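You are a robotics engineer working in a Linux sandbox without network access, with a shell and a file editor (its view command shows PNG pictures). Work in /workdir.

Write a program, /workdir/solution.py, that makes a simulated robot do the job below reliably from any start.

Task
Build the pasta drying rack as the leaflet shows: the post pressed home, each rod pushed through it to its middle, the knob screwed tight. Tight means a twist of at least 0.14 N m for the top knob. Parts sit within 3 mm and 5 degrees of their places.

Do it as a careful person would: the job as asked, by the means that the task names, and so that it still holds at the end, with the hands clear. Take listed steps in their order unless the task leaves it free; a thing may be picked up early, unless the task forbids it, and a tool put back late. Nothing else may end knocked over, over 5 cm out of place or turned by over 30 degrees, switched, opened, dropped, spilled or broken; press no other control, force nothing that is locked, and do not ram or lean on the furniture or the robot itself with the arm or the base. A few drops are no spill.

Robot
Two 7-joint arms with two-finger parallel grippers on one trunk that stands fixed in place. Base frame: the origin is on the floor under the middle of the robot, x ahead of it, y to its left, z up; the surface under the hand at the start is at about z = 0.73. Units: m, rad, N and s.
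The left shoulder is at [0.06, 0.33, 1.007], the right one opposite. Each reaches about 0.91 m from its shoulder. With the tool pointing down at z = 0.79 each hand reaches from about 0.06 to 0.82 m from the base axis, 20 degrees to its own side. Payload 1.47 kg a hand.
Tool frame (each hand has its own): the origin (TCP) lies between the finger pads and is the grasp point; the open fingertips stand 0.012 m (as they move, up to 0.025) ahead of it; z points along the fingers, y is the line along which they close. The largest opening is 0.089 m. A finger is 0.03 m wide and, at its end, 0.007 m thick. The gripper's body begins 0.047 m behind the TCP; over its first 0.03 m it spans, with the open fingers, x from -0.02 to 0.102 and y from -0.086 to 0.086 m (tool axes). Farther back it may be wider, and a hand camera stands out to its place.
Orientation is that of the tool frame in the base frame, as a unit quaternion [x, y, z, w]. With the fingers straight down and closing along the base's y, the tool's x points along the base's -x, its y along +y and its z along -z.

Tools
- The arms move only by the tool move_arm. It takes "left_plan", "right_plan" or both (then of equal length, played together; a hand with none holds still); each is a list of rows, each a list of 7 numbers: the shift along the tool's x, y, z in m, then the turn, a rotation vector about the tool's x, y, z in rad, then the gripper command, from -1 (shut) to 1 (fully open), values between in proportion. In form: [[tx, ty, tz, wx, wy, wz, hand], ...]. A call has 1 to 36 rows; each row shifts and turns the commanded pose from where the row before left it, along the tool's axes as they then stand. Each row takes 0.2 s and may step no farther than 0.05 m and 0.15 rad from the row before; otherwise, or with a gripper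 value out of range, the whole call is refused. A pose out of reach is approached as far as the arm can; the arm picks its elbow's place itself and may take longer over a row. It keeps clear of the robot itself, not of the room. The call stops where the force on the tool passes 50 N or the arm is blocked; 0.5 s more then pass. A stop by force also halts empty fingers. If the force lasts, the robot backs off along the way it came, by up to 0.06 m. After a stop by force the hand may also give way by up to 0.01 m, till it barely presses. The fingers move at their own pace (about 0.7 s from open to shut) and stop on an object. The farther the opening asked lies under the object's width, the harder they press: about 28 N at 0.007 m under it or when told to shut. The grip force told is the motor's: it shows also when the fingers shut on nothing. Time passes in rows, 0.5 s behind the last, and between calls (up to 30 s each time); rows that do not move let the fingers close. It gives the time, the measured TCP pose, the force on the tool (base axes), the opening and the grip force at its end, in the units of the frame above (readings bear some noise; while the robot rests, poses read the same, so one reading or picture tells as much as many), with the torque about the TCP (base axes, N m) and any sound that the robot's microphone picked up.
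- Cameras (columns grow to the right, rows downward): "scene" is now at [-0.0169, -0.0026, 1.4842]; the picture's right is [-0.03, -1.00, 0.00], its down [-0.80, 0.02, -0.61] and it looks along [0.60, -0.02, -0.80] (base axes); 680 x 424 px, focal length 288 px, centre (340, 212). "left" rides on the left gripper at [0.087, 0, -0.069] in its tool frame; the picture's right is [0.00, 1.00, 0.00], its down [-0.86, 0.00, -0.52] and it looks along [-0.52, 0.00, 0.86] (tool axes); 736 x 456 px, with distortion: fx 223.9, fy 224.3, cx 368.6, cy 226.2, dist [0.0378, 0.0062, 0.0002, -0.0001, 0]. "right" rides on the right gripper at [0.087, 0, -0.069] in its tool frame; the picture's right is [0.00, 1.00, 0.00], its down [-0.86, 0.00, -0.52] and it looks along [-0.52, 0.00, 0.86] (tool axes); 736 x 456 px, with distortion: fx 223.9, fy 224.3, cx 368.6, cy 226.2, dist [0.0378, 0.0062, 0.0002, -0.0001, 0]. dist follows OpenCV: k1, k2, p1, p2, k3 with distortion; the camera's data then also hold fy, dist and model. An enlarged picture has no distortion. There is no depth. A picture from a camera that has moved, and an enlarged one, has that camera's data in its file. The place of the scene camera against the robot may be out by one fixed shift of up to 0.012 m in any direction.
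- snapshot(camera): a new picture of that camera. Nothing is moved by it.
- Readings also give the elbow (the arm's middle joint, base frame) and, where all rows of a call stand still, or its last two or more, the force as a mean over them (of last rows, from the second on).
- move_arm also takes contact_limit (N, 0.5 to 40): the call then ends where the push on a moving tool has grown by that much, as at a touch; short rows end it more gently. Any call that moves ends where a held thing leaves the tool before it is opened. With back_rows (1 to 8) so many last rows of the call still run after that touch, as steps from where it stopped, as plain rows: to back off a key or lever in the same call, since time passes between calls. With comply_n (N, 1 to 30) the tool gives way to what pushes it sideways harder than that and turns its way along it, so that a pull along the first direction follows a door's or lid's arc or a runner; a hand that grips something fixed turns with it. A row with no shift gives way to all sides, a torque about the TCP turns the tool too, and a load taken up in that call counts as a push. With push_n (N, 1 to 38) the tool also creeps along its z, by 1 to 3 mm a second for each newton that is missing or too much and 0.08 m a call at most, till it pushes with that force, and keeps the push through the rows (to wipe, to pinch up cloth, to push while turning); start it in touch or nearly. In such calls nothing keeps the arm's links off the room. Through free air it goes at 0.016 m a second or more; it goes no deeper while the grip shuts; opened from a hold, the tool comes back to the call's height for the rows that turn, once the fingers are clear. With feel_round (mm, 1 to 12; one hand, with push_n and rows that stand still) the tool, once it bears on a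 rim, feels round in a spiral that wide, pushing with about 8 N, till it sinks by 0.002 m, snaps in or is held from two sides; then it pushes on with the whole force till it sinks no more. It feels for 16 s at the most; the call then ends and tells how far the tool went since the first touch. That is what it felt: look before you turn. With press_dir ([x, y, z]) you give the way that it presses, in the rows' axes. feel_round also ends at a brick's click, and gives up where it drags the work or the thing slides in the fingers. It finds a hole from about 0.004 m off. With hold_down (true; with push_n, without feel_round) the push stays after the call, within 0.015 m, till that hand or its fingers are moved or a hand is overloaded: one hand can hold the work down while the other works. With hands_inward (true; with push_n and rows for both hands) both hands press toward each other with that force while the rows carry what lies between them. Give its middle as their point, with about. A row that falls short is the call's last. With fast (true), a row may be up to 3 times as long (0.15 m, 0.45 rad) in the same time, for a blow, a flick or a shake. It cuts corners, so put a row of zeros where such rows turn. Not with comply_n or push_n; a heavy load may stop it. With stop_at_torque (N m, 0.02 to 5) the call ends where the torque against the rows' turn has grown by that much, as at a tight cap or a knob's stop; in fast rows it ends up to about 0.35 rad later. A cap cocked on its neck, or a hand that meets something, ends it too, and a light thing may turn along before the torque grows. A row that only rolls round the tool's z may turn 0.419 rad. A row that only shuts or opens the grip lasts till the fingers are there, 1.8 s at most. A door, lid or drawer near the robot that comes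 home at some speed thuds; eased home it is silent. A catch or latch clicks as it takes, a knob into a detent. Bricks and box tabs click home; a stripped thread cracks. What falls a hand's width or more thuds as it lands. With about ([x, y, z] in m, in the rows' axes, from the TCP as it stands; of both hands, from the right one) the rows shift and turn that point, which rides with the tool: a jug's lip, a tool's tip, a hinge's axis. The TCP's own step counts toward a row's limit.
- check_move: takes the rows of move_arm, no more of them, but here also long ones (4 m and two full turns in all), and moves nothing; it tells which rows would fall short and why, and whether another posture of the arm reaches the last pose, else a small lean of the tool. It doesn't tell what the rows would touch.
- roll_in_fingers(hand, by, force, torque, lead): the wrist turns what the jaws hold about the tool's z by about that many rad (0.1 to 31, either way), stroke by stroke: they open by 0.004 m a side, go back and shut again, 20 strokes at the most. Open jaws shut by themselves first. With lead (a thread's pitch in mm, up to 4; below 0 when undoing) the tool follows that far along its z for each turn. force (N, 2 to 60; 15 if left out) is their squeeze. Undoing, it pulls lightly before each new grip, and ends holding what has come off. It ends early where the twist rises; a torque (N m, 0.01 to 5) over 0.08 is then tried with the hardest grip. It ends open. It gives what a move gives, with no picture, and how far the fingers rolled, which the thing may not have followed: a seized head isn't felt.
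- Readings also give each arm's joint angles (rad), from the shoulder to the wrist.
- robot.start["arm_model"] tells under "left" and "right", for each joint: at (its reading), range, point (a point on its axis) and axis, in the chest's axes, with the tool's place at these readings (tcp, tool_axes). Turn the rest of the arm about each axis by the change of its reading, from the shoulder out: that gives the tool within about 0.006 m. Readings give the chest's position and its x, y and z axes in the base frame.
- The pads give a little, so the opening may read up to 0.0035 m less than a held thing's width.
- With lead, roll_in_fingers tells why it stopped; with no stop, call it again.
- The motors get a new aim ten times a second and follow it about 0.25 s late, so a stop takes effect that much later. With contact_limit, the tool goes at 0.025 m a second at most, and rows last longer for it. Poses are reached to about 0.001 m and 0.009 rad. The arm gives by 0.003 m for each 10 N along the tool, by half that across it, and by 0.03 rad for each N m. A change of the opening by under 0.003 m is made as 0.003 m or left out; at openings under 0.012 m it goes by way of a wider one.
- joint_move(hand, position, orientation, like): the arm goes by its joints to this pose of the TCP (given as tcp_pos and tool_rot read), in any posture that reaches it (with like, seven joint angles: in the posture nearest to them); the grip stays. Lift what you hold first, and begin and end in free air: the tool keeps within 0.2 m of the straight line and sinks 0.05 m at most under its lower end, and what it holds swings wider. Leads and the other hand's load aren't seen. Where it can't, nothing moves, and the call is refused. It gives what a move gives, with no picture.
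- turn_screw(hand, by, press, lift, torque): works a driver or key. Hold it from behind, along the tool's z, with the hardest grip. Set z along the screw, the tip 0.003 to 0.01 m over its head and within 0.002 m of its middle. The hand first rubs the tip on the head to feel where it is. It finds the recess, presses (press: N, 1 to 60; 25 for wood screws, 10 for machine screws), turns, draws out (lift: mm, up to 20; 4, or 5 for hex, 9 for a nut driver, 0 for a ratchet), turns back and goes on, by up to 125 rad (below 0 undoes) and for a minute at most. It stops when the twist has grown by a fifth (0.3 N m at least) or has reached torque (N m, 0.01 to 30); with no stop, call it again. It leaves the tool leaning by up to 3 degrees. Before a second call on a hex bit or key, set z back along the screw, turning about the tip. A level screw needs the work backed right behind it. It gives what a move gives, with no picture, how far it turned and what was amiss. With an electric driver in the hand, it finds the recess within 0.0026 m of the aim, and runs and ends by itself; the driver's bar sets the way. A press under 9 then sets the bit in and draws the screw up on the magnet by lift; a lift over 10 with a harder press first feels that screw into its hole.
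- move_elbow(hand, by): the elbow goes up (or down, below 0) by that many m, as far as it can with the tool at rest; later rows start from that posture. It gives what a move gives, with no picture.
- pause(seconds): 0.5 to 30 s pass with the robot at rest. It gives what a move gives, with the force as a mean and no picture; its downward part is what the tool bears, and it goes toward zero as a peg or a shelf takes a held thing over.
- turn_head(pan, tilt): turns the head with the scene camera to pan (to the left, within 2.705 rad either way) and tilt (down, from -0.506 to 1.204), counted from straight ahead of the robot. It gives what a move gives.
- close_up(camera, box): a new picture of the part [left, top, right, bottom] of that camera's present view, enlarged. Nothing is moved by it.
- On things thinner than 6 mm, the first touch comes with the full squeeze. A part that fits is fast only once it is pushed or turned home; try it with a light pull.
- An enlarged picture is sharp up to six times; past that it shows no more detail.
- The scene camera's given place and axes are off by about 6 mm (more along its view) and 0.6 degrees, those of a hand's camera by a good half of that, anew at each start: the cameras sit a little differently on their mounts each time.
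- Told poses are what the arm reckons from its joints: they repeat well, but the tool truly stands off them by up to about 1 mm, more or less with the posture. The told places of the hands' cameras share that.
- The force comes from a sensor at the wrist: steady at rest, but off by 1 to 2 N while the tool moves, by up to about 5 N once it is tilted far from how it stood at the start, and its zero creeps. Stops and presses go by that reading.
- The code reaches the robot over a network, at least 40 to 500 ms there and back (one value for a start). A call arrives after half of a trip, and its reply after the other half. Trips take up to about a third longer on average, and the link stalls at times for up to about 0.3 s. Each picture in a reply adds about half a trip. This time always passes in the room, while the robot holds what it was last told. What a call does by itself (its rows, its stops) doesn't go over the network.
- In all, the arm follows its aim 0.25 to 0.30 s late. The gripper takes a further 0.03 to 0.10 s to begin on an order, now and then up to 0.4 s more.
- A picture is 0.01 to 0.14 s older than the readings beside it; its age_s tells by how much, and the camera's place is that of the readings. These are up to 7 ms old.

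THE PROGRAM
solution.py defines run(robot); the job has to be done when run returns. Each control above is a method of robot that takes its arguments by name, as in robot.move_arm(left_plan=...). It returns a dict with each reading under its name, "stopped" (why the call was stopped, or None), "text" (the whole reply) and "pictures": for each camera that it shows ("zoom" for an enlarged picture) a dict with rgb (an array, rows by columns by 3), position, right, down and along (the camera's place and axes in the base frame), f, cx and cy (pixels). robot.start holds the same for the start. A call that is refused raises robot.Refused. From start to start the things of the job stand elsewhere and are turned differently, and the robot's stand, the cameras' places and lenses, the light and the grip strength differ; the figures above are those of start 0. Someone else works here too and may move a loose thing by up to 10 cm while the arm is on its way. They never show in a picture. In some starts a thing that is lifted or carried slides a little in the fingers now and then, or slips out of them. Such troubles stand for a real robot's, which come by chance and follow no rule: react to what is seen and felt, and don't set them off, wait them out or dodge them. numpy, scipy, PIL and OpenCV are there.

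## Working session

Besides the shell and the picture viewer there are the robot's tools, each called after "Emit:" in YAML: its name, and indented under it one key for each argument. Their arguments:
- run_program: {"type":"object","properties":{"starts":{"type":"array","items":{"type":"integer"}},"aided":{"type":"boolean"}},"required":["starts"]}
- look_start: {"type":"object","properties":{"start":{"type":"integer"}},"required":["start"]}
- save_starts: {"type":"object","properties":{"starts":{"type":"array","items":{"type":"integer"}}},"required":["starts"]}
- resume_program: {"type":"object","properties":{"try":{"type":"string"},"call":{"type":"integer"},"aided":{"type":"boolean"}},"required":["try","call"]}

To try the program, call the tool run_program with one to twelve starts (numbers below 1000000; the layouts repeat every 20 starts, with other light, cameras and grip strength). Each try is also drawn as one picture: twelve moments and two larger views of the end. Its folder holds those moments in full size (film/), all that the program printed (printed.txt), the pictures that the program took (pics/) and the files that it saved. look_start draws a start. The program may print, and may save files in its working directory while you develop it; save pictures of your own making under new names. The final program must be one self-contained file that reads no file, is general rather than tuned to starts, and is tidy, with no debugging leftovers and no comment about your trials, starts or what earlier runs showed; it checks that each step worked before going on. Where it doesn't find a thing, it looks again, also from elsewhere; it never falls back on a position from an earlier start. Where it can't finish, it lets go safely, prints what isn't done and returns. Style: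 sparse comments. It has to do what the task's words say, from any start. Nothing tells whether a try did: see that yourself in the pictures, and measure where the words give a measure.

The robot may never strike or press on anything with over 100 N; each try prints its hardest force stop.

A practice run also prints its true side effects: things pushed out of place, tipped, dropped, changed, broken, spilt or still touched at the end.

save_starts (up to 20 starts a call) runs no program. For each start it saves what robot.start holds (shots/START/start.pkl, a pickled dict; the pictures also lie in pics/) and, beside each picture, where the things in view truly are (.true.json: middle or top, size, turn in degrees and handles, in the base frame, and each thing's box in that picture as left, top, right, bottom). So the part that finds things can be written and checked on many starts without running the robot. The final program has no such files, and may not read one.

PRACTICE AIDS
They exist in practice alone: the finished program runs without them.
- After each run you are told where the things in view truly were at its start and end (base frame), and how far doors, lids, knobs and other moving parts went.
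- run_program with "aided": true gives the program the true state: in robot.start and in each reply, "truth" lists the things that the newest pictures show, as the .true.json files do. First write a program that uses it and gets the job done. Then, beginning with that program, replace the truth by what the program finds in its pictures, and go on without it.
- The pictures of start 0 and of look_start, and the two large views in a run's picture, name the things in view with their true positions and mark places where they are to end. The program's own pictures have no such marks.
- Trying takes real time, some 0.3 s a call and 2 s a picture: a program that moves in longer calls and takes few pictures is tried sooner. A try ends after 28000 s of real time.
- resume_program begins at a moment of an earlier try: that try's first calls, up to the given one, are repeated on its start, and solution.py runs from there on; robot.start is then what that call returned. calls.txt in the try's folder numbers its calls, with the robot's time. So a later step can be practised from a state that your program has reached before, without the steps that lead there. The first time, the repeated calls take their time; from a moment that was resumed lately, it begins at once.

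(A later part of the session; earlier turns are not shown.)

```bash
cd /workdir; sed -n 1,420p dev/p5_bench.py
```

```text
NAMES = {LOWER: "lower foot", CROSS: "cross foot", POST: "post", ROD: "rod", KNOB: "knob"}
GOOD_MATCH = 0.6
ELBOW_OUT = [0.86, -0.78, -0.84, 2.18, -0.56, 1.55, 0.2]
TURNED_OVER = [0.86 - PI, 0.78, PI - 0.84, 2.18, -0.56, 1.55, 0.2]  # the same, with the shoulder the other way round
CROSSING, OVER_RACK = 0.115, 0.42  # heights above the table


class Mover:
    """Moving the arms round the growing rack."""

    def __init__(self, robot):
        self.robot = robot
        self.arms = self.left, self.right = Arm(robot, "left"), Arm(robot, "right")
        self.left.heard = self.right.heard
        self.table = 0.73
        self.rack = self.post = self.knob = None
        self.built, self.rods = [], {}

    @property
    def parts(self):
        return [*self.built, *self.rods.values()]

    def other(self, arm):
        return self.right if arm is self.left else self.left

    def from_rack(self, p):
        return (np.asarray(p) - self.rack.T[:3, 3]) * [1, 1, 0]

    def clearance(self, arm, poses):
        """How far the arm stays off the rack at each pose."""
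        if not self.post:
            return np.ones(len(poses))
        rack = np.vstack([beads(body.shape, body.T) for body in (*self.parts, self.knob) if body])
        return np.array([np.min(cdist(balls[:, :3], rack[:, :3]) - balls[:, 3:] - rack[:, 3]) for balls in map(arm.balls, poses)])

    def suits(self, arm, *poses):
        return max(map(arm.overreach, poses)) < 0.01 and self.clearance(arm, poses).min() > 0.01

    def lifted(self, arm, T, height, radius=0.0):
        """T, at least this high over the table and this far from the post, and drawn in to the arm's reach."""
        away = self.from_rack(T[:3, 3]) if radius else EX
        moved = pose(unit(away) * max(radius - norm(away), 0) + EZ * max(self.table + height - T[2, 3], 0)) @ T
        excess = max(arm.overreach(moved) - max(arm.overreach(T), -0.01), 0)
        return pose(-1.3 * excess * toward(arm.outward(moved[:3, 3]))) @ moved

    def route(self, arm, start, goal, height, radius=0.0):
        low = min(height, 0.08)
        out, back = ([self.lifted(arm, T, *place) for place in ((low, 0), (low, radius), (height, radius))] for T in (start, goal))
        across = [self.lifted(arm, T, height, radius) for T in arm.path(out[-1], back[-1], 0.2, 0.7)]
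        return [*out, *across, *back[::-1], goal]

    def routes(self, arm, goal, height):
        """Ways to goal that keep off the rack: straight or round it, then over it."""
        for top in (height, OVER_RACK) if self.post else (height,):
            for radius in (0, 0.25, 0.32):
                way = self.route(arm, arm.aim, goal, top, radius)
                poses = np.array([arm.aim, *arm.trace(way, 0.015, 0.1)])
                gone = np.r_[0, np.cumsum(norm(np.diff(poses[:, :3, 3], axis=0), axis=1))]
                room = self.clearance(arm, poses)
                near_ends = np.minimum(room[0] + 0.2 * gone, room[-1] + 0.2 * (gone[-1] - gone))
                if np.all(room >= np.minimum(near_ends - 0.005, 0.02)):
                    yield way
                    break

    def travel(self, arm, *choices, height=CROSSING, **options):
        """Goes to the first choice in reach, in another posture if need be, and gives its number.
        A choice is a pose, or a list of it and the poses that have to be in reach from it."""
        for posture in (None, ELBOW_OUT, TURNED_OVER) if choices else ():
            if posture:
                self.park(arm, posture=posture)
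            for number, choice in enumerate(choices):
                goal, *onward = np.reshape(choice, (-1, 4, 4))
                for way in self.routes(arm, goal, height):
                    if arm.reaches(*way, *onward):
                        arm.go(*way, **options)
                        return number
        raise OutOfReach(f"the {arm.side} hand found no way")

    def carrying_height(self, goal):
        return max(goal[2, 3] - self.table, CROSSING)

    def bring(self, arm, choices):
        return self.travel(arm, *choices, height=self.carrying_height(choices[0][0]), step=0.025, turn=0.1, rest=1)

    def parking(self, arm):
        return pose(arm.shoulder * [1, 1, 0] + [0.33, 0.12 * arm.sign, self.table + 0.32], down(0))

    def park(self, *arms, posture=ELBOW_OUT):
        for arm in arms:
            home = self.parking(arm)
            if arm.miss(home)[0] > 0.01:
                ways = list(self.routes(arm, home, 0.3)) or [self.route(arm, arm.aim, home, OVER_RACK)]
                arm.move(*next((way for way in ways if arm.reaches(*way)), ways[0]))
                arm.aim = arm.tcp.copy()
            if arm.miss(home)[0] > 0.2:
                raise Trouble(f"the {arm.side} hand could not draw back")
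            if arm.miss(home)[0] > 0.01 or norm(arm.joints - posture) > 0.3:
                arm.take_posture(home, posture)

    def let_go(self, arm, opening=FULL_OPENING):
        arm.grip(opening)
        arm.load = None
        arm.move(backed(arm.aim, 0.06))

    def lower(self, arm, floor):
        """Goes down till something is touched. Gives how far above floor that was."""
        arm.move(raised(arm.aim, floor - 0.012 - arm.aim[2, 3]), step=0.004, contact_limit=4)
        return arm.tcp[2, 3] - floor

    def put_down(self, arm, *goals):
        """Sets the held part on the table with the tool at one of the goals, warily, as it may have slipped."""
        floor, is_rod = goals[0][2, 3], arm.load.shape is ROD
        with suppress(Trouble):
            self.travel(arm, *(raised(goal, 0.04) for goal in goals), contact_limit=10,
                        height=max(self.carrying_height(arm.aim), 0.32 * is_rod))
        if self.lower(arm, floor) > 0.07 and is_rod:
            self.tip_over(arm, floor)
        self.let_go(arm, arm.opening + 0.008)

    def tip_over(self, arm, floor):
        """Lays down a rod that hangs from the fingers, by drawing the hand aside while its end rests on the table."""
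        along = toward(heading(arm.aim[:3, 0]))
        arm.move(raised(arm.aim, 0.04), pose(0.04 * EZ - 0.12 * along) @ arm.aim)
        for _ in range(4):
            if self.lower(arm, floor) < 0.05:
                break
            arm.press(arm.trace([pose(0.07 * along) @ arm.aim], 0.0025, 0.1), 3)

    def free(self, arm):
        """Lays back what the hand carries, or lets go of what it holds in the rack."""
        arm.rest()
        if arm.load and arm.opening > 0.005:
            arm.move(raised(arm.aim, 0.05), step=0.01, contact_limit=10)
            self.put_down(arm, arm.source)
        elif arm.miss(self.parking(arm))[0] > 0.01:
            self.let_go(arm, min(arm.opening + 0.02, FULL_OPENING))
        arm.load = None

    def recover(self):
        for arm in self.arms:
            self.free(arm)
            self.park(arm)


class Bench(Mover):
    """Finding, taking and measuring parts."""

    def __init__(self, robot):
        super().__init__(robot)
        self.eyes = Eyes(robot, {arm.side: arm for arm in self.arms}, self.rods)
        self.last_rod = None

    def table_view(self):
        area = [(x, y, self.table) for x in (0.25, 0.85) for y in (-0.7, 0.7)]
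        return self.eyes.view("scene", np.array(area))

    def bare_spots(self, radius, own=None):
        """Places on the table and how much bare wood lies round each, the part own aside."""
        view = self.table_view()
        wood, dark, pale = (overhead(view, name, self.table) for name in ("wood", "dark", "pale"))
        bare, cells = wood - dark - pale > 0.4, at_height(self.table)
        if own:
            local = np.abs(carry(inv(own.T), cells) - own.shape.box.mean(0))
            bare |= np.all(local < np.ptp(own.shape.box, axis=0) / 2 + 0.04, axis=2) & (wood > 0.3)
        room = cv2.distanceTransform(cv2.medianBlur(bare.astype(np.uint8), 5), cv2.DIST_L2, 5) * CELL
        return cells.reshape(-1, 3), np.minimum(room.ravel(), radius)

    def spot(self, camera, shape):
        """Rough poses of the loose parts of a shape that a camera shows within reach, the likeliest first.
        Of the rods, any that lie across the others come first, then those near the rack."""
        view = self.table_view() if camera == "scene" else self.eyes.view(camera)
        found = [T for T in guesses(view, shape, self.table, known=self.parts)
                 if min(norm((middle(shape, T) - arm.shoulder)[:2]) for arm in self.arms) < 0.78]
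        if shape is ROD:
            in_line_with_rest = lambda T: np.median([norm(np.cross(T[:3, 2], U[:3, 2])) for U in found]) < 0.06
            found = sorted(found, key=lambda T: (in_line_with_rest(T), norm(self.from_rack(T[:3, 3]))))
        rated = []
        for T in found:
            if sum(share > GOOD_MATCH for _, share in rated) < 3:
                rated.append(recognise(self.eyes.view(camera, corners(shape, T), 0.04), shape, T, 15 * MM))
        rated.sort(key=lambda item: -min(item[1], GOOD_MATCH if shape is ROD else 1))
        return [T for T, share in rated if share > 0.3]

    def sightings(self, arm, shape):
        """Rough poses of loose parts of a shape: by the head first, then by the hand from several places."""
        if shape is ROD and self.last_rod is not None:
            yield self.last_rod
        self.park(arm)
        yield from self.spot("scene", shape)
        for x, y in ((0.4, 0.38), (0.52, 0.5), (0.28, 0.25)):
            with suppress(OutOfReach):
                self.travel(arm, pose((x, y * arm.sign, self.table + 0.34), down(0, -0.45)), height=0.34, rest=1)
            yield from self.spot(arm.side, shape)

    def viewpoints(self, arm, shape, T, azimuth):
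        centre, distance = middle(shape, T), 0.19 + np.ptp(shape.box, axis=0).max() / 3
        best = 0.1 if shape is KNOB else -0.3
        angles = sorted(product(np.arange(-3, 5) * PI / 4, (-0.3, 0.1, 0.5, -0.7)), key=lambda a: abs(a[0]) + 3 * abs(a[1] - best))
        poses = (self.eyes.stand(arm, centre, azimuth + turn, lean, distance) for turn, lean in angles)
        return [view for view in poses if self.suits(arm, view)][:8]

    def examine(self, arm, shape, T, grasps):
        """Looks at a sighting from above. Gives the part's pose and the view, or None."""
        long = np.argmax(np.ptp(shape.box, axis=0))
        for _ in range(3):
            centre, axis = middle(shape, T), T[:3, long] * (shape is not KNOB)
            self.travel(arm, *self.viewpoints(arm, shape, T, heading(grasps(T)[0][:3, 0])), rest=1)
            near = guesses(self.eyes.view(arm.side, corners(shape, T), 0.12), shape, self.table, centre, self.parts)
            for T in sorted(near, key=lambda T: norm(middle(shape, T) - centre) + 0.2 * norm(np.cross(axis, T[:3, long])))[:3]:
                view = self.eyes.view(arm.side, corners(shape, T), 0.025)
                T, share = recognise(view, shape, T, 10 * MM)
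                if share > GOOD_MATCH:
                    break
            else:
                return None
            if norm(middle(shape, T) - centre) < 0.045:
                return T, view
        return None

    def close_in(self, arm, T, grasps, onward):
        """Goes to just before the first grasp from which the part at T can be taken on. Gives that grasp."""
        grasps = [G for G in grasps if self.suits(arm, G, backed(G, 0.07))][:8]
        choices = [[backed(G, 0.07), G] + (then and self.route(arm, G, then[0], self.carrying_height(then[0])) + then[1:])
                   for G in grasps for then in onward(inv(G) @ T)]
        return choices[self.travel(arm, *choices, height=0.07, rest=1)][1]

    def draw_aside(self, arm, force, torque):
        """Draws a part away from what one finger has met beside it; force and torque are the readings in free air."""
        arm.press([arm.aim] * 4, 8)
        across, along = arm.tcp[:3, 1], arm.tcp[:3, 0]
        away = toward(heading(across)) * np.sign((arm.torque - torque) @ along + 0.04 * (arm.force - force) @ across)
        arm.move(raised(arm.aim, 0.002))
        arm.grip(0)
        arm.press([arm.aim] * 5 + arm.trace([pose(0.035 * away) @ arm.aim], 0.0025, 0.1), 8)

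    def take(self, arm, shape, T, goal):
        """Goes forward to goal and grips the part at T. Gives whether it is between the fingers."""
        opening, width = arm.width, np.ptp(shape.box, axis=0)[np.argmax(np.abs(goal[:3, 1] @ T[:3, :3]))]
        stopped = arm.move(backed(goal, 0.05), backed(goal, 0.006 * (shape is ROD)), step=0.02, contact_limit=6)
        if stopped:
            arm.move(backed(arm.aim, 0.015))
        if stopped or shape is ROD:
            arm.grip(width + 0.0035)  # the fingers are thicker above their tips and must pass what lies beside
            unloaded = arm.force, arm.torque
            stopped = arm.move(goal, step=0.003, contact_limit=6)
        if not stopped or arm.miss(goal)[0] < 3 * MM:
            if abs(arm.grip(0) - width + 0.0015) < 0.004:
                arm.source, arm.load = goal, Body(shape, Frame(inv(arm.tcp) @ T))
                return True
        elif arm.miss(goal)[0] < 0.025 and np.min(beads(shape, T) @ [0, 0, 1, -1]) < self.table + 0.012:
            self.draw_aside(arm, *unloaded)
        self.let_go(arm, opening)
        return False

    def pick(self, arm, shape, grasps, opening, onward=lambda held: [[]]):
        """Finds a loose part and takes it by one of grasps(its pose) that lets the tool go on to
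        one of onward(its pose in the hand). Gives that pose."""
        missed = []
        untried = lambda G: all(norm(G[:3, 3] - M[:3, 3]) > 0.015 or abs(G[:3, 1] @ M[:3, 1]) < 0.92 for M in missed)
        for T in self.sightings(arm, shape):
            arm.width = opening
            with suppress(OutOfReach):
                for _ in range(5):
                    seen = self.examine(arm, shape, T, grasps)
                    if not seen:
                        break
                    T, first_view = seen
                    grasp = self.close_in(arm, T, filter(untried, grasps(T)), onward)
                    body, view = Body(shape, Frame(T, 0.003, 0.02)), self.eyes.view(arm.side, corners(shape, T))
                    if self.rack:
                        fit([(first_view, [body]), (view, [body])], 3 * MM)
                    else:  # views from two sides disagree till the cameras are calibrated
                        body.frames[0].restart(0.012, 0.02)
                        fit([(view, [body])], 20 * MM)
                    if match(view, body) < GOOD_MATCH:
                        continue
                    goal = body.T @ inv(T) @ grasp
                    if self.take(arm, shape, body.T, goal):
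                        return arm.load.T
                    missed.append(goal)
        raise Trouble(f"no {NAMES[shape]} could be picked up")

    def in_hand(self, arm, shape, held):
        """Measures how a part sits in or before the fingers."""
        view = self.eyes.view(arm.side, corners(shape, arm.tcp @ held), 0.02)
        for doubt in (1, 2) if arm.opening > 0.005 else ():
            body = Body(shape, view.frames[0], Frame(held, 0.005 * doubt, 0.05 * doubt))
            fit([(view, [body])], 8 * MM * doubt)
            if match(view, body) > GOOD_MATCH + 0.15 * (2 - doubt):
                return body.frames[1].T
        raise Trouble(f"the {NAMES[shape]} has slipped")

    def measure(self, views, extra=(), reach=4 * MM):
        """Fits the rack, and the extra bodies with it. Gives how well the feet match in the best view."""
        self.rack.T = levelled(raised(self.rack.T, self.table - self.rack.T[2, 3]))
        self.rack.restart([0.003, 0.003, 0.001], [0.002, 0.002, 0.03])
        self.eyes.mount["scene"].restart(0.001, 0.001)
        fit([(view, self.built + list(extra)) for view in views], reach)
        self.eyes.mount["scene"].restart()
        self.rack.restart()
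        return max(match(view, foot, [*self.built, *extra]) for view in views for foot in self.built[:2])

    def sight(self, arm, shape, held, views):
        """Measures the rack and a held part together. Gives the part's pose in the hand."""
        for doubt in (1, 3):
            part = Body(shape, Frame(arm.tcp, 0.003 * doubt, 0.03 * doubt), Frame(held))
            feet = self.measure(views, [part], 4 * MM * doubt)
            slide = slide_to_ends(views, part.T, 0.03, self.built) if shape is ROD else 0
            if abs(slide) > 4 * MM:
                part.frames[1].T = held @ pose(EZ * slide)
                feet = self.measure(views, [part])
            if min(feet, max(match(view, part, self.built) for view in views)) > GOOD_MATCH:
                return inv(arm.tcp) @ part.T
        raise Trouble(f"the {NAMES[shape]} has slipped" if feet > GOOD_MATCH else "the rack is not where it was")

    def rack_points(self):
        top = 0.36 if self.post else 0.04
        return carry(self.rack.T, [(x, y, z) for x in (-0.12, 0.12) for y in (-0.12, 0.12) for z in (0, top)])

    def rack_guesses(self, before):
        yield before
        for T in guesses(self.table_view(), LOWER, self.table, before[:3, 3]):
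            turn = wrap(heading(T[:3, 0]) - heading(before[:3, 0]), PI / min(len(self.built), 2))
            yield pose([*T[:2, 3], self.table], rot(EZ * turn) @ before[:3, :3])

    def find_rack(self):
        """Looks for the rack afresh, in case it has been shifted."""
        before = self.rack.T.copy()
        for start in self.rack_guesses(before):
            self.rack.T = start
            view = self.eyes.view("scene", self.rack_points(), 0.03)
            self.rack.restart([0.01, 0.01, 0], [0, 0, 0.08])
            fit([(view, self.built)], 12 * MM)
            if self.measure([view]) > GOOD_MATCH:
                return
        self.rack.T = before
        raise Trouble("the rack can't be made out")

    def from_side(self, target, points):
        """A view by the left hand from beside the target."""
        arm, goals = self.left, []
        arm.width = 0.01
        for azimuth in (1.7, 2.1, 1.3):
            R = down(azimuth - PI / 2) @ rot(-EX * 0.45)
            goals.append(pose(target + 0.19 * toward(azimuth) + 0.14 * EZ - R @ self.eyes.mount[arm.side].T[:3, 3], R))
        if min(arm.miss(goal)[0] for goal in goals) > 0.01:
            self.travel(arm, *goals, height=goals[0][2, 3] - self.table, rest=2)
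        return self.eyes.view(arm.side, points)
```

```bash
cd /workdir; sed -n 1,290p dev/p6_job.py
```

```text
ENTRY = 95 * DEG  # the side from which the rods go in
FIRST_STROKE = 2 * POST_RADIUS + 0.008
PLAY, SWAY = 0.88 * MM, [0.015, 0.015, 0]  # of a rod in its hole
STEEP, FLAT = 0.2, 0.7  # how far the hand leans out from the rack at a rod
LEANS = (-0.9, 0.45)  # how far the hand can lean at the table
KNOB_HOLD = down(ENTRY - PI + 0.9)
TIGHT = 0.22  # N m, with a margin over what the task asks


def lengthwise(p, axis, up):
    """A rod's frame at p: z along axis, y as near to up as can be."""
    side = unit(np.cross(up, axis))
    return pose(p, np.column_stack([side, np.cross(axis, side), axis]))


def rod_hold(along, depth, lean):
    """The tool's pose in a rod's frame, with the hand's camera toward z."""
    R = LYING.T @ down(0, lean)
    return pose(along * EZ - depth * R[:, 2], R)


def poised(hole, held, gap):
    """The tool pose with the held rod's tip this far before the post."""
    rod = lengthwise(held[:3, 3], held[:3, 2] * np.sign(held[0, 2]), -EZ)
    return hole @ pose(EZ * (POST_RADIUS + gap + ROD_HALF)) @ inv(rod)


def hanging(offset):
    """A loose rod's pose in its hole, with its middle this far out."""
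    bearing = np.clip(ROD_HALF + POST_RADIUS - offset - 0.007, 0.009, 2 * POST_RADIUS)
    return spin(EX * PLAY / bearing * (offset > POST_RADIUS)) @ pose(EZ * offset)


class Job(Bench):
    """The leaflet's steps."""

    def foot_grasps(self, arm, T, wish=None):
        """Top grasps beside the notch, with the camera over the notch.
        A foot that has fallen over is taken past the notch, which leaves that grasp to the other hand."""
        def cost(end):
            azimuth = heading(end[:3, 0])
            turn = wrap(azimuth - arm.outward(T[:3, 3]))
            return max(abs(turn), 0 if wish is None else abs(turn + wrap(wish - azimuth, PI)))

        grasps = []
        for lean, end in product((0, -0.25), sorted((T, T @ spin(EZ * PI)), key=cost)):
            quarters = round(np.arctan2(end[2, 1], end[2, 2]) / (PI / 2))
            if quarters != -arm.sign:
                grasp = pose((0.045 if quarters else -0.045, 0, 0.02 if quarters % 2 else 0.012), down(0, lean))
                grasps.append(end @ pose(LOWER.box.mean(0), rot(EX * -quarters * PI / 2)) @ grasp)
        return grasps

    def hand_over(self, giver):
        """Passes a foot that lay on its side or back to the other hand, which takes it by its top. Gives that hand."""
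        taker, shape, held = self.other(giver), giver.load.shape, giver.load.T
        held = held if held[0, 0] > 0 else held @ spin(EZ * PI)
        grasp = pose((-0.045, 0, 0.027), down(0))
        top = toward(taker.sign * (PI - np.arccos(np.clip(-held[2, 2], -1, 1)) / 2))
        meeting = pose((0.42 - 0.2 * top[0], 0, self.table + 0.26), np.column_stack([EZ, np.cross(top, EZ), top]))
        self.park(taker)
        self.bring(giver, [[meeting @ inv(held)]])
        taker.width, T = FULL_OPENING, giver.tcp @ held
        self.travel(taker, backed(T @ grasp, 0.08), height=0.2, rest=1)
        T = taker.tcp @ self.in_hand(taker, shape, inv(taker.tcp) @ T)
        if not self.take(taker, shape, T, T @ grasp):
            raise Trouble(f"the {NAMES[shape]} could not be passed over")
        taker.source = pose([*giver.source[:2, 3], self.table + grasp[2, 3]], down(heading(giver.source[:3, 0])))
        self.let_go(giver)
        giver.move(backed(giver.aim, 0.06))
        self.park(giver)
        return taker

    def find_foot(self, shape):
        self.park(*self.arms)
        T = next(self.sightings(self.right, shape), None)
        if T is None:
            raise Trouble(f"no {NAMES[shape]} was found")
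        return T

    def pick_foot(self, shape, near, wish=None):
        """Gets a foot into a hand, right side up. Gives that hand and the foot's pose in it."""
        arm = self.left if near[1, 3] > 0.03 else self.right
        if self.pick(arm, shape, lambda T: self.foot_grasps(arm, T, wish), FULL_OPENING)[2, 2] > -0.7:
            arm = self.hand_over(arm)
        return arm, arm.load.T

    def set_lower_foot(self):
        """Lays the lower foot where both hands reach it and the rods will have room."""
        T = self.find_foot(LOWER)
        cells, room = self.bare_spots(0.17, Body(LOWER, Frame(T)))
        left, right = (norm((cells - arm.shoulder)[:, :2], axis=1) for arm in self.arms)
        strain = 0.7 * np.maximum(np.maximum(left, right) - 0.58, 0) + 3 * np.maximum(right - 0.6, 0)
        spot = cells[np.argmax(room - strain - 0.15 * norm(cells - T[:3, 3], axis=1))]
        yaw = ENTRY - HOLES[0][1]
        arm, held = self.pick_foot(LOWER, T, yaw)
        goals = self.facing_out(arm, held, [pose(spot, rot(EZ * (yaw + flip))) for flip in (0, PI)])
        goal = goals[self.bring(arm, [[raised(goal, z) @ inv(held) for z in (0.06, 0)] for goal in goals])]
        held = self.in_hand(arm, LOWER, held)
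        arm.go(raised(goal, 0.03) @ inv(held), step=0.01, contact_limit=8)
        self.lower(arm, (goal @ inv(held))[2, 3] - 0.008)
        T = levelled(arm.tcp @ held)
        self.let_go(arm)
        self.calibrate(T)

    def facing_out(self, arm, held, goals):
        """The goals for a held foot, first those that have the hand's camera away from the robot."""
        return sorted(goals, key=lambda T: -(T @ inv(held))[:3, 0] @ toward(arm.outward(T[:3, 3])))

    def calibrate(self, T):
        """Works out how the cameras sit on their mounts, from views of the lower foot."""
        foot, centre = Body(LOWER, Frame(T, 0.008, [0.001, 0.001, 0.04])), T[:3, 3]
        views = []
        for arm in self.arms:
            self.park(self.other(arm))
            for turn, lean, distance in ((1.6, 0.15, 0.19), (1.6, -0.55, 0.25), (0, -0.2, 0.2), (-1.6, -0.55, 0.25), (-1.6, 0.15, 0.19)):
                with suppress(OutOfReach):
                    azimuths = arm.outward(centre) + turn * np.array([1, 0.7])
                    self.travel(arm, *(self.eyes.stand(arm, centre, a, lean, distance) for a in azimuths), height=0.08, rest=1)
                    views.append(self.eyes.view(arm.side, corners(LOWER, T), 0.02))
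        self.park(self.right)
        views.append(self.eyes.view("scene", corners(LOWER, T), 0.03))
        for name, mount in self.eyes.mount.items():
            mount.restart(*((0.01, 0.012) if name == "scene" else (0.005, 0.008)))
        fit([(view, [foot]) for view in views], 35 * MM)
        failed = min(match(view, foot) for view in views) < GOOD_MATCH
        for mount in self.eyes.mount.values():
            mount.T = mount.prior if failed else mount.T
            mount.restart()
        if failed:
            raise Trouble("the lower foot moved while it was looked at")
        self.rack = foot.frames[0].restart()
        self.table = self.rack.T[2, 3]
        self.built = [foot]

    def mate(self, arm, home, depth, play):
        """Lowers the held part from depth above home into its seat and presses it, to within play."""
        arm.trim(raised(home, depth + 0.003), 0.003)
        arm.move(raised(home, -0.002), step=0.002, contact_limit=5)
        if arm.tcp[2, 3] - home[2, 3] > depth - 0.003:
            arm.press([arm.aim] * 3, 15, feel_round=3)
        arm.press([arm.aim] * 10, 25)
        if arm.tcp[2, 3] - home[2, 3] > play:
            raise Trouble("the part did not go into its seat")

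    def set_cross_foot(self):
        arm, held = self.pick_foot(CROSS, self.find_foot(CROSS))
        goals = self.facing_out(arm, held, [self.rack.T @ spin(EZ * turn) for turn in (PI / 2, -PI / 2)])
        seat = inv(self.rack.T) @ goals[self.bring(arm, [[raised(goal, z) @ inv(held) for z in (0.06, 0)] for goal in goals])]
        held = self.in_hand(arm, CROSS, held)
        for height in (0.036, 0.019):
            arm.trim(raised(self.rack.T @ seat, height) @ inv(held))
            held = self.sight(arm, CROSS, held, [self.eyes.view(name, self.rack_points()) for name in (arm.side, "scene")])
        self.mate(arm, self.rack.T @ seat @ inv(held), 0.015, 0.002)
        self.let_go(arm)
        self.built.append(Body(CROSS, self.rack, Frame(seat, [0.0004, 0.0004, 0], [0, 0, 0.015])))

    def post_grasps(self, T):
        """Grasps round the post's middle, with the camera toward its top."""
        side = unit(np.cross(T[:3, 2], EZ))
        R = np.column_stack([T[:3, 2], side, np.cross(T[:3, 2], side)])
        return [backed(pose(carry(T, along * EZ), R @ rot(EX * roll)), 0.014 if roll else 0.005)
                for along in (0.15, 0.19) for roll in (0, 0.3, -0.3)]

    def set_post(self):
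        arm, top = self.right, FOOT[2] * EZ
        facing_left = toward(arm.outward(self.rack.T[:3, 3]) + 0.3)
        seats = lambda held: sorted((pose(top), pose(top, rot(EZ * PI))), key=lambda S: -(self.rack.T @ S @ inv(held))[:3, 2] @ facing_left)
        onward = lambda held: [[raised(self.rack.T @ seat, z) @ inv(held) for z in (0.07, 0)] for seat in seats(held)]
        self.park(self.left)
        held = self.pick(arm, POST, self.post_grasps, 0.062, onward)
        seat = seats(held)[self.bring(arm, onward(held))]
        held = self.in_hand(arm, POST, held)
        mouth = carry(self.rack.T, top)
        area = mouth + np.array(list(product((-0.04, 0.04), (-0.04, 0.04), (-0.03, 0.1))))
        for height in (0.039, 0.031):
            arm.trim(raised(self.rack.T @ seat, height) @ inv(held))
            views = [self.from_side(mouth, area), self.eyes.view("scene", np.vstack([area, mouth + 0.34 * EZ]))]
            held = self.sight(arm, POST, held, views)
        arm.heard.clear()
        self.mate(arm, self.rack.T @ seat @ inv(held), TENON[2], TENON[2] / 2)
        self.let_go(arm)
        self.post = Body(POST, self.rack, Frame(seat))
        self.built.append(self.post)
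        arm.move(backed(arm.aim, 0.14))

    def post_top(self):
        return carry(self.post.T, POST_HEIGHT * EZ)

    def post_is_home(self):
        sounds = [line for line in self.right.heard if "snap" in line or "pop" in line]
        return bool(sounds) and "snap" in sounds[-1]

    def press_post(self):
        """Unless it has snapped in, presses the post with a fingertip on either side of its stud."""
        arm = self.right
        self.park(*self.arms)
        self.find_rack()
        for _ in range(2):
            if self.post_is_home():
                return
            arm.width = 0.018
            goal = pose(self.post_top() + fingertip(arm.width) * EZ, down(ENTRY - PI))
            self.travel(arm, raised(goal, 0.025), height=0.38, rest=1)
            arm.move(raised(goal, -0.005), step=0.004, contact_limit=4)
            arm.press([arm.aim] * 14, 38)
            proud = arm.tcp[2, 3] - goal[2, 3]
            arm.width = 0.024
            arm.go(raised(goal, 0.04))
        if proud > 3.5 * MM and not self.post_is_home():
            raise Trouble("the post will not go home")

    def turn_rack(self, k):
        """The right hand takes the post by its top, astride the top rod, turns hole k to the entry side and holds it there."""
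        arm, top = self.right, self.post_top() - 0.012 * EZ
        turn = wrap(ENTRY - heading(self.post.T[:3, :3] @ toward(HOLES[k][1])), PI)
        azimuth = ENTRY + wrap(HOLES[max([k, *self.rods])][1] - HOLES[k][1], PI)
        grasps = [(pose(top, down(a - turn)), pose(top, down(a))) for a in (azimuth - PI, azimuth)]
        start, end = grasps[0]
        far, off = arm.miss(start)
        if far < 0.01 and abs(turn) < 0.12 and not arm.width:
            return
        if far < 0.01 and off < 0.55:
            arm.grip(0.048)
        else:
            self.free(arm)
            arm.width = 0.065
            start, end = grasps[self.travel(arm, *([raised(a, 0.07), a, b] for a, b in grasps), height=0.38)]
            arm.go(start, step=0.02, contact_limit=6)
        arm.trim(start)
        if abs(arm.grip(0) - 2 * POST_RADIUS) > 0.003:
            raise Trouble("the post's top was missed")
        arm.move(end, raised(end, -0.002), turn=0.07, rest=1)
        self.rack.T = pose(top, rot(EZ * turn)) @ pose(-top) @ self.rack.T
        self.find_rack()

    def rod_grasps(self, T):
        """Grasps at the rod's middle, then toward its ends; the fingers go deeper where it lies in the comb."""
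        outward = T[:3, 2] * np.sign(T[:3, 2] @ toward(self.left.outward(T[:3, 3]) + 0.5))
        in_comb = abs(T[2, 3] - self.table - 0.024) < 0.005 and abs(T[2, 2]) < 0.03
        below = 0.0107 if in_comb else 0.0048
        grasps = []
        for holds in ((0, STEEP), (-0.025, STEEP), (0.045, STEEP)), ((0.09, STEEP), (0.045, LEANS[1]), (0.1, LEANS[1])):
            for back, (along, lean) in product((outward, -outward), holds):
                depth = fingertip(0.019) - (below - 0.015 * np.sin(lean)) / np.cos(lean)
                grasps.append(lengthwise(T[:3, 3], back, EZ) @ rod_hold(along, depth, lean))
        return grasps

    def feed(self, goal, axis, zero):
        """Slides the held rod along axis till the tool is abreast of goal, giving way to side loads."""
        arm, ease, stops = self.left, np.zeros(3), 0
        for _ in range(12):
            rest = (goal[:3, 3] - arm.tcp[:3, 3]) @ axis
            if abs(rest) < 0.6 * MM or stops > 4 or arm.opening < 0.008:
                return
            way, start = axis * np.sign(rest), pose(ease) @ arm.aim
            end = pose(way * np.clip(abs(rest) - ease @ way, 1.2 * MM, 0.05)) @ start
            stopped = bool(arm.move(start, end, step=0.0025, contact_limit=3, rest=3))
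            stops += stopped
            side = np.cross(way, np.cross(arm.force - zero, way))
            ease = unit(side) * (0.5 + 0.3 * min(norm(side), 4)) * MM * (norm(side) > 0.8) - way * 0.002 * stopped

    def enter_rod(self, k):
        """Brings a rod and pushes its tip through hole k."""
        arm, (height, angle) = self.left, HOLES[k]
        entry = lengthwise(carry(self.post.T, height * EZ), toward(ENTRY), EZ)
        onward = lambda held: [[raised(poised(entry, held, 0.06), 0.03), poised(entry, held, -FIRST_STROKE)]]
        held = self.pick(arm, ROD, self.rod_grasps, 0.019, onward)
        lay, self.last_rod = arm.tcp @ held, None
        arm.go(raised(arm.aim, 0.02), step=0.01)
        self.bring(arm, onward(held))
        self.turn_rack(k)
        facing_entry = np.sign(self.post.T[:3, :3] @ toward(angle) @ toward(ENTRY))
        hole = self.post.frames[1].T @ lengthwise(height * EZ, toward(angle) * facing_entry, EZ)
        for _ in range(3):
            for gap in (0.025, 0.008):
                arm.go(poised(self.rack.T @ hole, held, gap), step=0.01, rest=2, contact_limit=5)
                mouth = carry(self.rack.T @ hole, POST_RADIUS * EZ)
                views = [self.eyes.view(arm.side), self.eyes.view(arm.side, np.array([mouth, arm.tcp[:3, 3]]), 0.03),
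                         self.eyes.view("scene", np.vstack([self.rack_points(), corners(ROD, arm.tcp @ held)]))]
                held = self.sight(arm, ROD, held, views)
            axis = self.rack.T @ hole
            arm.trim(poised(axis, held, 0.004))
            self.feed(poised(axis, held, -FIRST_STROKE), axis[:3, 2], arm.force)
            offset = (inv(axis) @ arm.tcp @ held)[2, 3]
            if offset < ROD_HALF + (-0.012 if arm.opening > 0.008 else 0.012):
                arm.load, self.last_rod = None, lay
                self.rods[k] = Body(ROD, self.rack, Frame(hole), Frame(hanging(offset)))
                return
            if arm.opening < 0.008:
                raise Trouble("the rod has slipped")
```

```bash
cd /workdir; sed -n 291,540p dev/p6_job.py
```

```text
            arm.move(poised(axis, held, 0.025), step=0.003, contact_limit=15)
        raise Trouble("the rod would not go into its hole")

    def fit_rods(self, views, rods):
        """Measures rods in their holes. Gives how well each matches."""
        for reach in (4 * MM, 10 * MM):
            for rod in rods:
                seat, slide = rod.frames[2], slide_to_ends(views, rod.T, 0.06, self.built, rod)
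                if abs(slide) > 2.5 * MM:
                    seat.T = hanging(seat.T[2, 3] + slide)
                seat.restart([0.0003, 0.0003, 0.005], SWAY)
            self.measure(views, rods, reach)
            for rod in rods:
                rod.frames[2].restart()
            shares = [max(match(view, rod, self.built) for view in views) for rod in rods]
            if min(shares) > GOOD_MATCH:
                break
        return shares

    def rod_offset(self, k, lean):
        """Looks down on the end of rod k. Gives how far its middle stands out of the post, toward the left hand."""
        arm, rod, flip = self.left, self.rods[k], spin(EY * PI)
        if rod.T[:3, 2] @ toward(ENTRY) < 0:
            rod.frames[1].T, rod.frames[2].T = rod.frames[1].T @ flip, flip @ rod.frames[2].T @ flip
        end, clear = carry(rod.T, ROD_HALF * EZ), rod.T @ rod_hold(ROD_HALF + 0.045, 0.008, lean)
        above = pose(end + 0.08 * EZ, rot(EZ * 0.35)) @ pose(-end) @ clear
        if arm.miss(clear)[0] < 0.25 and norm(carry(inv(rod.T), arm.aim[:3, 3])[:2]) < 0.035:
            arm.grip(0.028)
            arm.go(clear, above, step=0.025, rest=1)
        else:
            arm.width = 0.028
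            self.travel(arm, [above, clear, rod.T @ rod_hold(ROD_HALF - 0.025, 0.008, lean)], height=0.3, rest=1)
        area = np.vstack([self.rack_points(), corners(ROD, rod.T)])
        share, = self.fit_rods([self.eyes.view(arm.side), self.eyes.view("scene", area, 0.03)], [rod])
        if share < 0.3:
            del self.rods[k]
        if share < GOOD_MATCH:
            raise Trouble("the rod is not where it was left")
        return rod.frames[2].T[2, 3]

    def straddle(self, T, lean):
        """Brings the open left fingers onto the end of the rod at T."""
        self.left.go(T @ rod_hold(ROD_HALF + 0.045, 0.008, lean), step=0.025)
        self.left.go(T @ rod_hold(ROD_HALF - 0.025, 0.008, lean), step=0.02, rest=3, contact_limit=6)

    def centre_rod(self, k):
        """Takes rod k by its end and pushes it to its middle."""
        arm, rod = self.left, self.rods[k]
        lean = STEEP if k == max(self.rods) else FLAT
        for _ in range(6):
            offset = self.rod_offset(k, lean)
            if abs(offset) < 1.4 * MM:
                return
            axis = chain(rod.frames[:2])
            self.straddle(axis @ hanging(offset), lean)
            zero, held = arm.force, inv(arm.tcp) @ axis @ hanging(offset)
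            held[1, 3] -= carry(held, (ROD_HALF - 0.025) * EZ)[1]
            if abs(arm.grip(0) - 2 * ROD_RADIUS) > 0.003:
                continue
            if offset > 2 * POST_RADIUS:
                arm.go(raised(axis @ pose(EZ * offset) @ inv(held), 0.001), step=0.002, rest=3)
            self.feed(axis @ inv(held), axis[:3, 2], zero)
            rod.frames[2].T = hanging((inv(axis) @ arm.tcp @ held)[2, 3])
        raise Trouble("the rod would not go to its middle")

    def set_rod(self, k):
        """A rod that has to be searched for is fetched before the right hand takes the post, as that arm hides the table."""
        if k in self.rods or self.last_rod is not None:
            self.turn_rack(k)
        if k not in self.rods:
            self.enter_rod(k)
        self.centre_rod(k)

    def check_rods(self):
        """Looks all rods over, and centres again any that have shifted."""
        arm, rods = self.left, dict(self.rods)
        self.recover()
        self.find_rack()
        area = np.vstack([corners(body.shape, body.T) for body in self.parts])
        views = [self.eyes.view("scene", area)]
        arm.width = 0.01
        self.travel(arm, *(self.eyes.stand(arm, carry(self.post.T, 0.2 * EZ), ENTRY + turn, 0.6, 0.38) for turn in (0, 0.4)), height=0.3, rest=1)
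        views.append(self.eyes.view(arm.side, area))
        for rod in rods.values():
            rod.frames[2].restart(0, SWAY)
        self.measure(views, rods.values())
        shares = self.fit_rods(views, rods.values())
        self.park(arm)
        good = [k for k, share in zip(rods, shares) if share > 0.4 and abs(rods[k].frames[2].T[2, 3]) < 2.2 * MM]
        strays = [k for k in range(len(HOLES)) if k not in good]
        for k in strays:
            self.set_rod(k)
            self.park(arm)
        if strays:
            self.turn_rack(len(HOLES) - 1)
            self.recover()

    def knob_grasps(self, T):
        """Grasps from above; those come first that leave the knob most nearly in line with the fingers."""
        centre, up = middle(KNOB, T), T[:3, 2] if T[2, 2] < 0.998 else EZ
        natural = self.right.outward(centre)
        rated = []
        for azimuth in (*(natural + np.arange(-4, 5) * 0.45), heading(up), heading(up) + PI):
            slant = np.clip(np.arctan2(up @ toward(azimuth), up[2]), *LEANS)
            for lean, side in product({slant, 0, 0.25, -0.25, -0.5, *LEANS}, (0, 0.3, -0.3)):
                R = down(azimuth, lean) @ rot(EX * side)
                skew = norm(between(up, -R[:, 2]))
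                cost = (skew > 0.07) + skew + 0.3 * abs(wrap(azimuth - natural)) + 0.2 * abs(lean) + abs(side)
                if abs(up @ R[:, 1]) < 0.45:
                    rated.append((cost, pose(centre + 0.005 * EZ - 0.01 * R[:, 2], R)))
        return [grasp for _, grasp in sorted(rated, key=lambda item: item[0])]

    def fetch_knob(self):
        """Gets the knob into the right hand, in line with the fingers; if it isn't, stands it on bare wood and takes it anew."""
        arm = self.right
        self.park(*self.arms)
        cells, room = self.bare_spots(0.08)
        reach = norm((cells - arm.shoulder)[:, :2], axis=1)
        room -= np.maximum(0.3 - norm(self.from_rack(cells), axis=1), 0) + np.maximum(np.abs(reach - 0.45) - 0.15, 0)
        for _ in range(5):
            held = self.pick(arm, KNOB, self.knob_grasps, 0.049)
            if held[2, 2] < -0.997:
                return held
            spot = cells[np.argmax(room - 0.05 * norm(cells - arm.tcp[:3, 3], axis=1))]
            lean = np.clip(np.arctan2(-held[0, 2], -held[2, 2]), *LEANS)
            turns = [down(arm.outward(spot) + turn, lean) for turn in (0, -0.8, 0.8, -1.6, 1.6)]
            goals = [pose(spot + KNOB_RADIUS * EZ - R @ middle(KNOB, held), R) for R in turns]
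            self.put_down(arm, *sorted(goals, key=lambda goal: not self.suits(arm, goal, backed(goal, 0.06))))
        raise Trouble("the knob will not stand upright")

    def knob_area(self):
        return self.post_top() + np.array(list(product((-0.03, 0.03), (-0.03, 0.03), (-0.08, 0.06))))

    def set_knob(self):
        """Brings the knob and leaves it on its stud."""
        arm = self.right
        held = self.fetch_knob()

        def holding(height):
            return pose(self.post_top() + height * EZ - KNOB_HOLD @ held[:3, 3], KNOB_HOLD)

        beside = self.rack.T[:3, 3] + 0.25 * unit(self.from_rack(arm.aim[:3, 3])) + 0.08 * EZ
        with suppress(OutOfReach):  # it would roll far if it fell, so it is only lifted next to the rack
            self.travel(arm, pose(beside, arm.aim[:3, :3]), height=0.08, step=0.025)
        self.bring(arm, [[holding(0.035), holding(0.0)]])
        held = self.in_hand(arm, KNOB, held)
        for _ in range(3):
            for height in (0.022, 0.017):
                arm.trim(holding(height))
                views = [self.from_side(self.post_top(), self.knob_area()), self.eyes.view("scene", self.knob_area()),
                         self.eyes.view("scene", self.rack_points())]
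                held = self.sight(arm, KNOB, held, views)
            if held[2, 2] > -np.cos(5 * DEG):
                raise Trouble("the knob has tilted in the fingers")
            arm.trim(holding(0.015))
            arm.move(holding(0.0), step=0.0015, contact_limit=3)
            gap = (arm.tcp @ held)[2, 3] - self.post_top()[2]
            if gap < STUD_HEIGHT - 2.5 * MM:
                arm.grip(0.048)
                arm.load = None
                self.knob = Body(KNOB, self.rack, Frame(pose(EZ * (FOOT[2] + POST_HEIGHT))), Frame(pose(EZ * gap)))
                return
        raise Trouble("the knob would not go onto its stud")

    def knob_gap(self):
        """Measures how far the knob stands above the post."""
        views = [self.eyes.view("scene", self.knob_area()), self.eyes.view("scene", self.rack_points())]
        seat = self.knob.frames[2].restart([0.0003, 0.0003, 0.005], [0.03, 0.03, 0])
        self.measure(views, [self.knob], 6 * MM)
        seat.restart()
        if match(views[0], self.knob, self.built) < 0.45:
            self.knob = None
            raise Trouble("the knob is not on the post")
        return seat.T[2, 3]

    def screw_knob(self):
        """Screws the knob down and tight, while the left fingers keep the top rod from swinging round."""
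        arm, top = self.right, len(HOLES) - 1
        if self.knob is None:
            self.set_knob()
        gap = self.knob_gap()
        goal = pose(self.post_top() + (gap + KNOB_HEIGHT - 0.001) * EZ, KNOB_HOLD)
        if arm.miss(goal)[0] > 0.01:
            arm.width = 0.06
            self.travel(arm, [raised(goal, 0.035), goal], height=0.39)
        arm.trim(goal)
        self.rod_offset(top, FLAT)
        self.straddle(self.rods[top].T, FLAT)
        self.left.grip(0.017)
        stiff = any(arm.roll(5 * PI, 0.1) for _ in range(4))
        self.knob.frames[2].T = pose(EZ * (arm.tcp[2, 3] - goal[2, 3] + gap))
        if self.knob_gap() > 2.5 * MM:
            if stiff:
                arm.roll(-5 * PI, 0.3)
            raise Trouble("the knob did not run down its thread")
        if not any(arm.roll(1.0, torque) for torque in (TIGHT, TIGHT, 0.8 * TIGHT)):
            raise Trouble("the knob did not come tight")

    def steps(self):
        yield "lay the lower foot", self.set_lower_foot, ()
        yield "fit the cross foot", self.set_cross_foot, ()
        yield "stand the post in the feet", self.set_post, ()
        yield "press the post home", self.press_post, ()
        for k in range(len(HOLES)):
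            yield f"rod {k + 1}", self.set_rod, (k,)
        yield "check the rods", self.check_rods, ()
        yield "check the post", self.press_post, ()
        yield "screw the knob tight", self.screw_knob, ()
        yield "look the rack over", self.check_rods, ()

    def attempt(self, name, step, arguments):
        for again in range(7):
            try:
                if again:
                    self.recover()
                if again and self.rack:
                    self.find_rack()
                step(*arguments)
                return True
            except (Trouble, self.robot.Refused) as trouble:
                print(f"{name}: {trouble}")
        return False

    def work(self, first=0):
        steps = list(self.steps())[first:]
        while steps and self.attempt(*steps[0]):
            steps.pop(0)
        if not steps:
            print("the rack is built")
            return
        for arm in self.arms:
            with suppress(Trouble, self.robot.Refused):
                self.free(arm)
                self.park(arm)
        print("not done:", ", ".join(name for name, _, _ in steps))


def run(robot):
    Job(robot).work()
```

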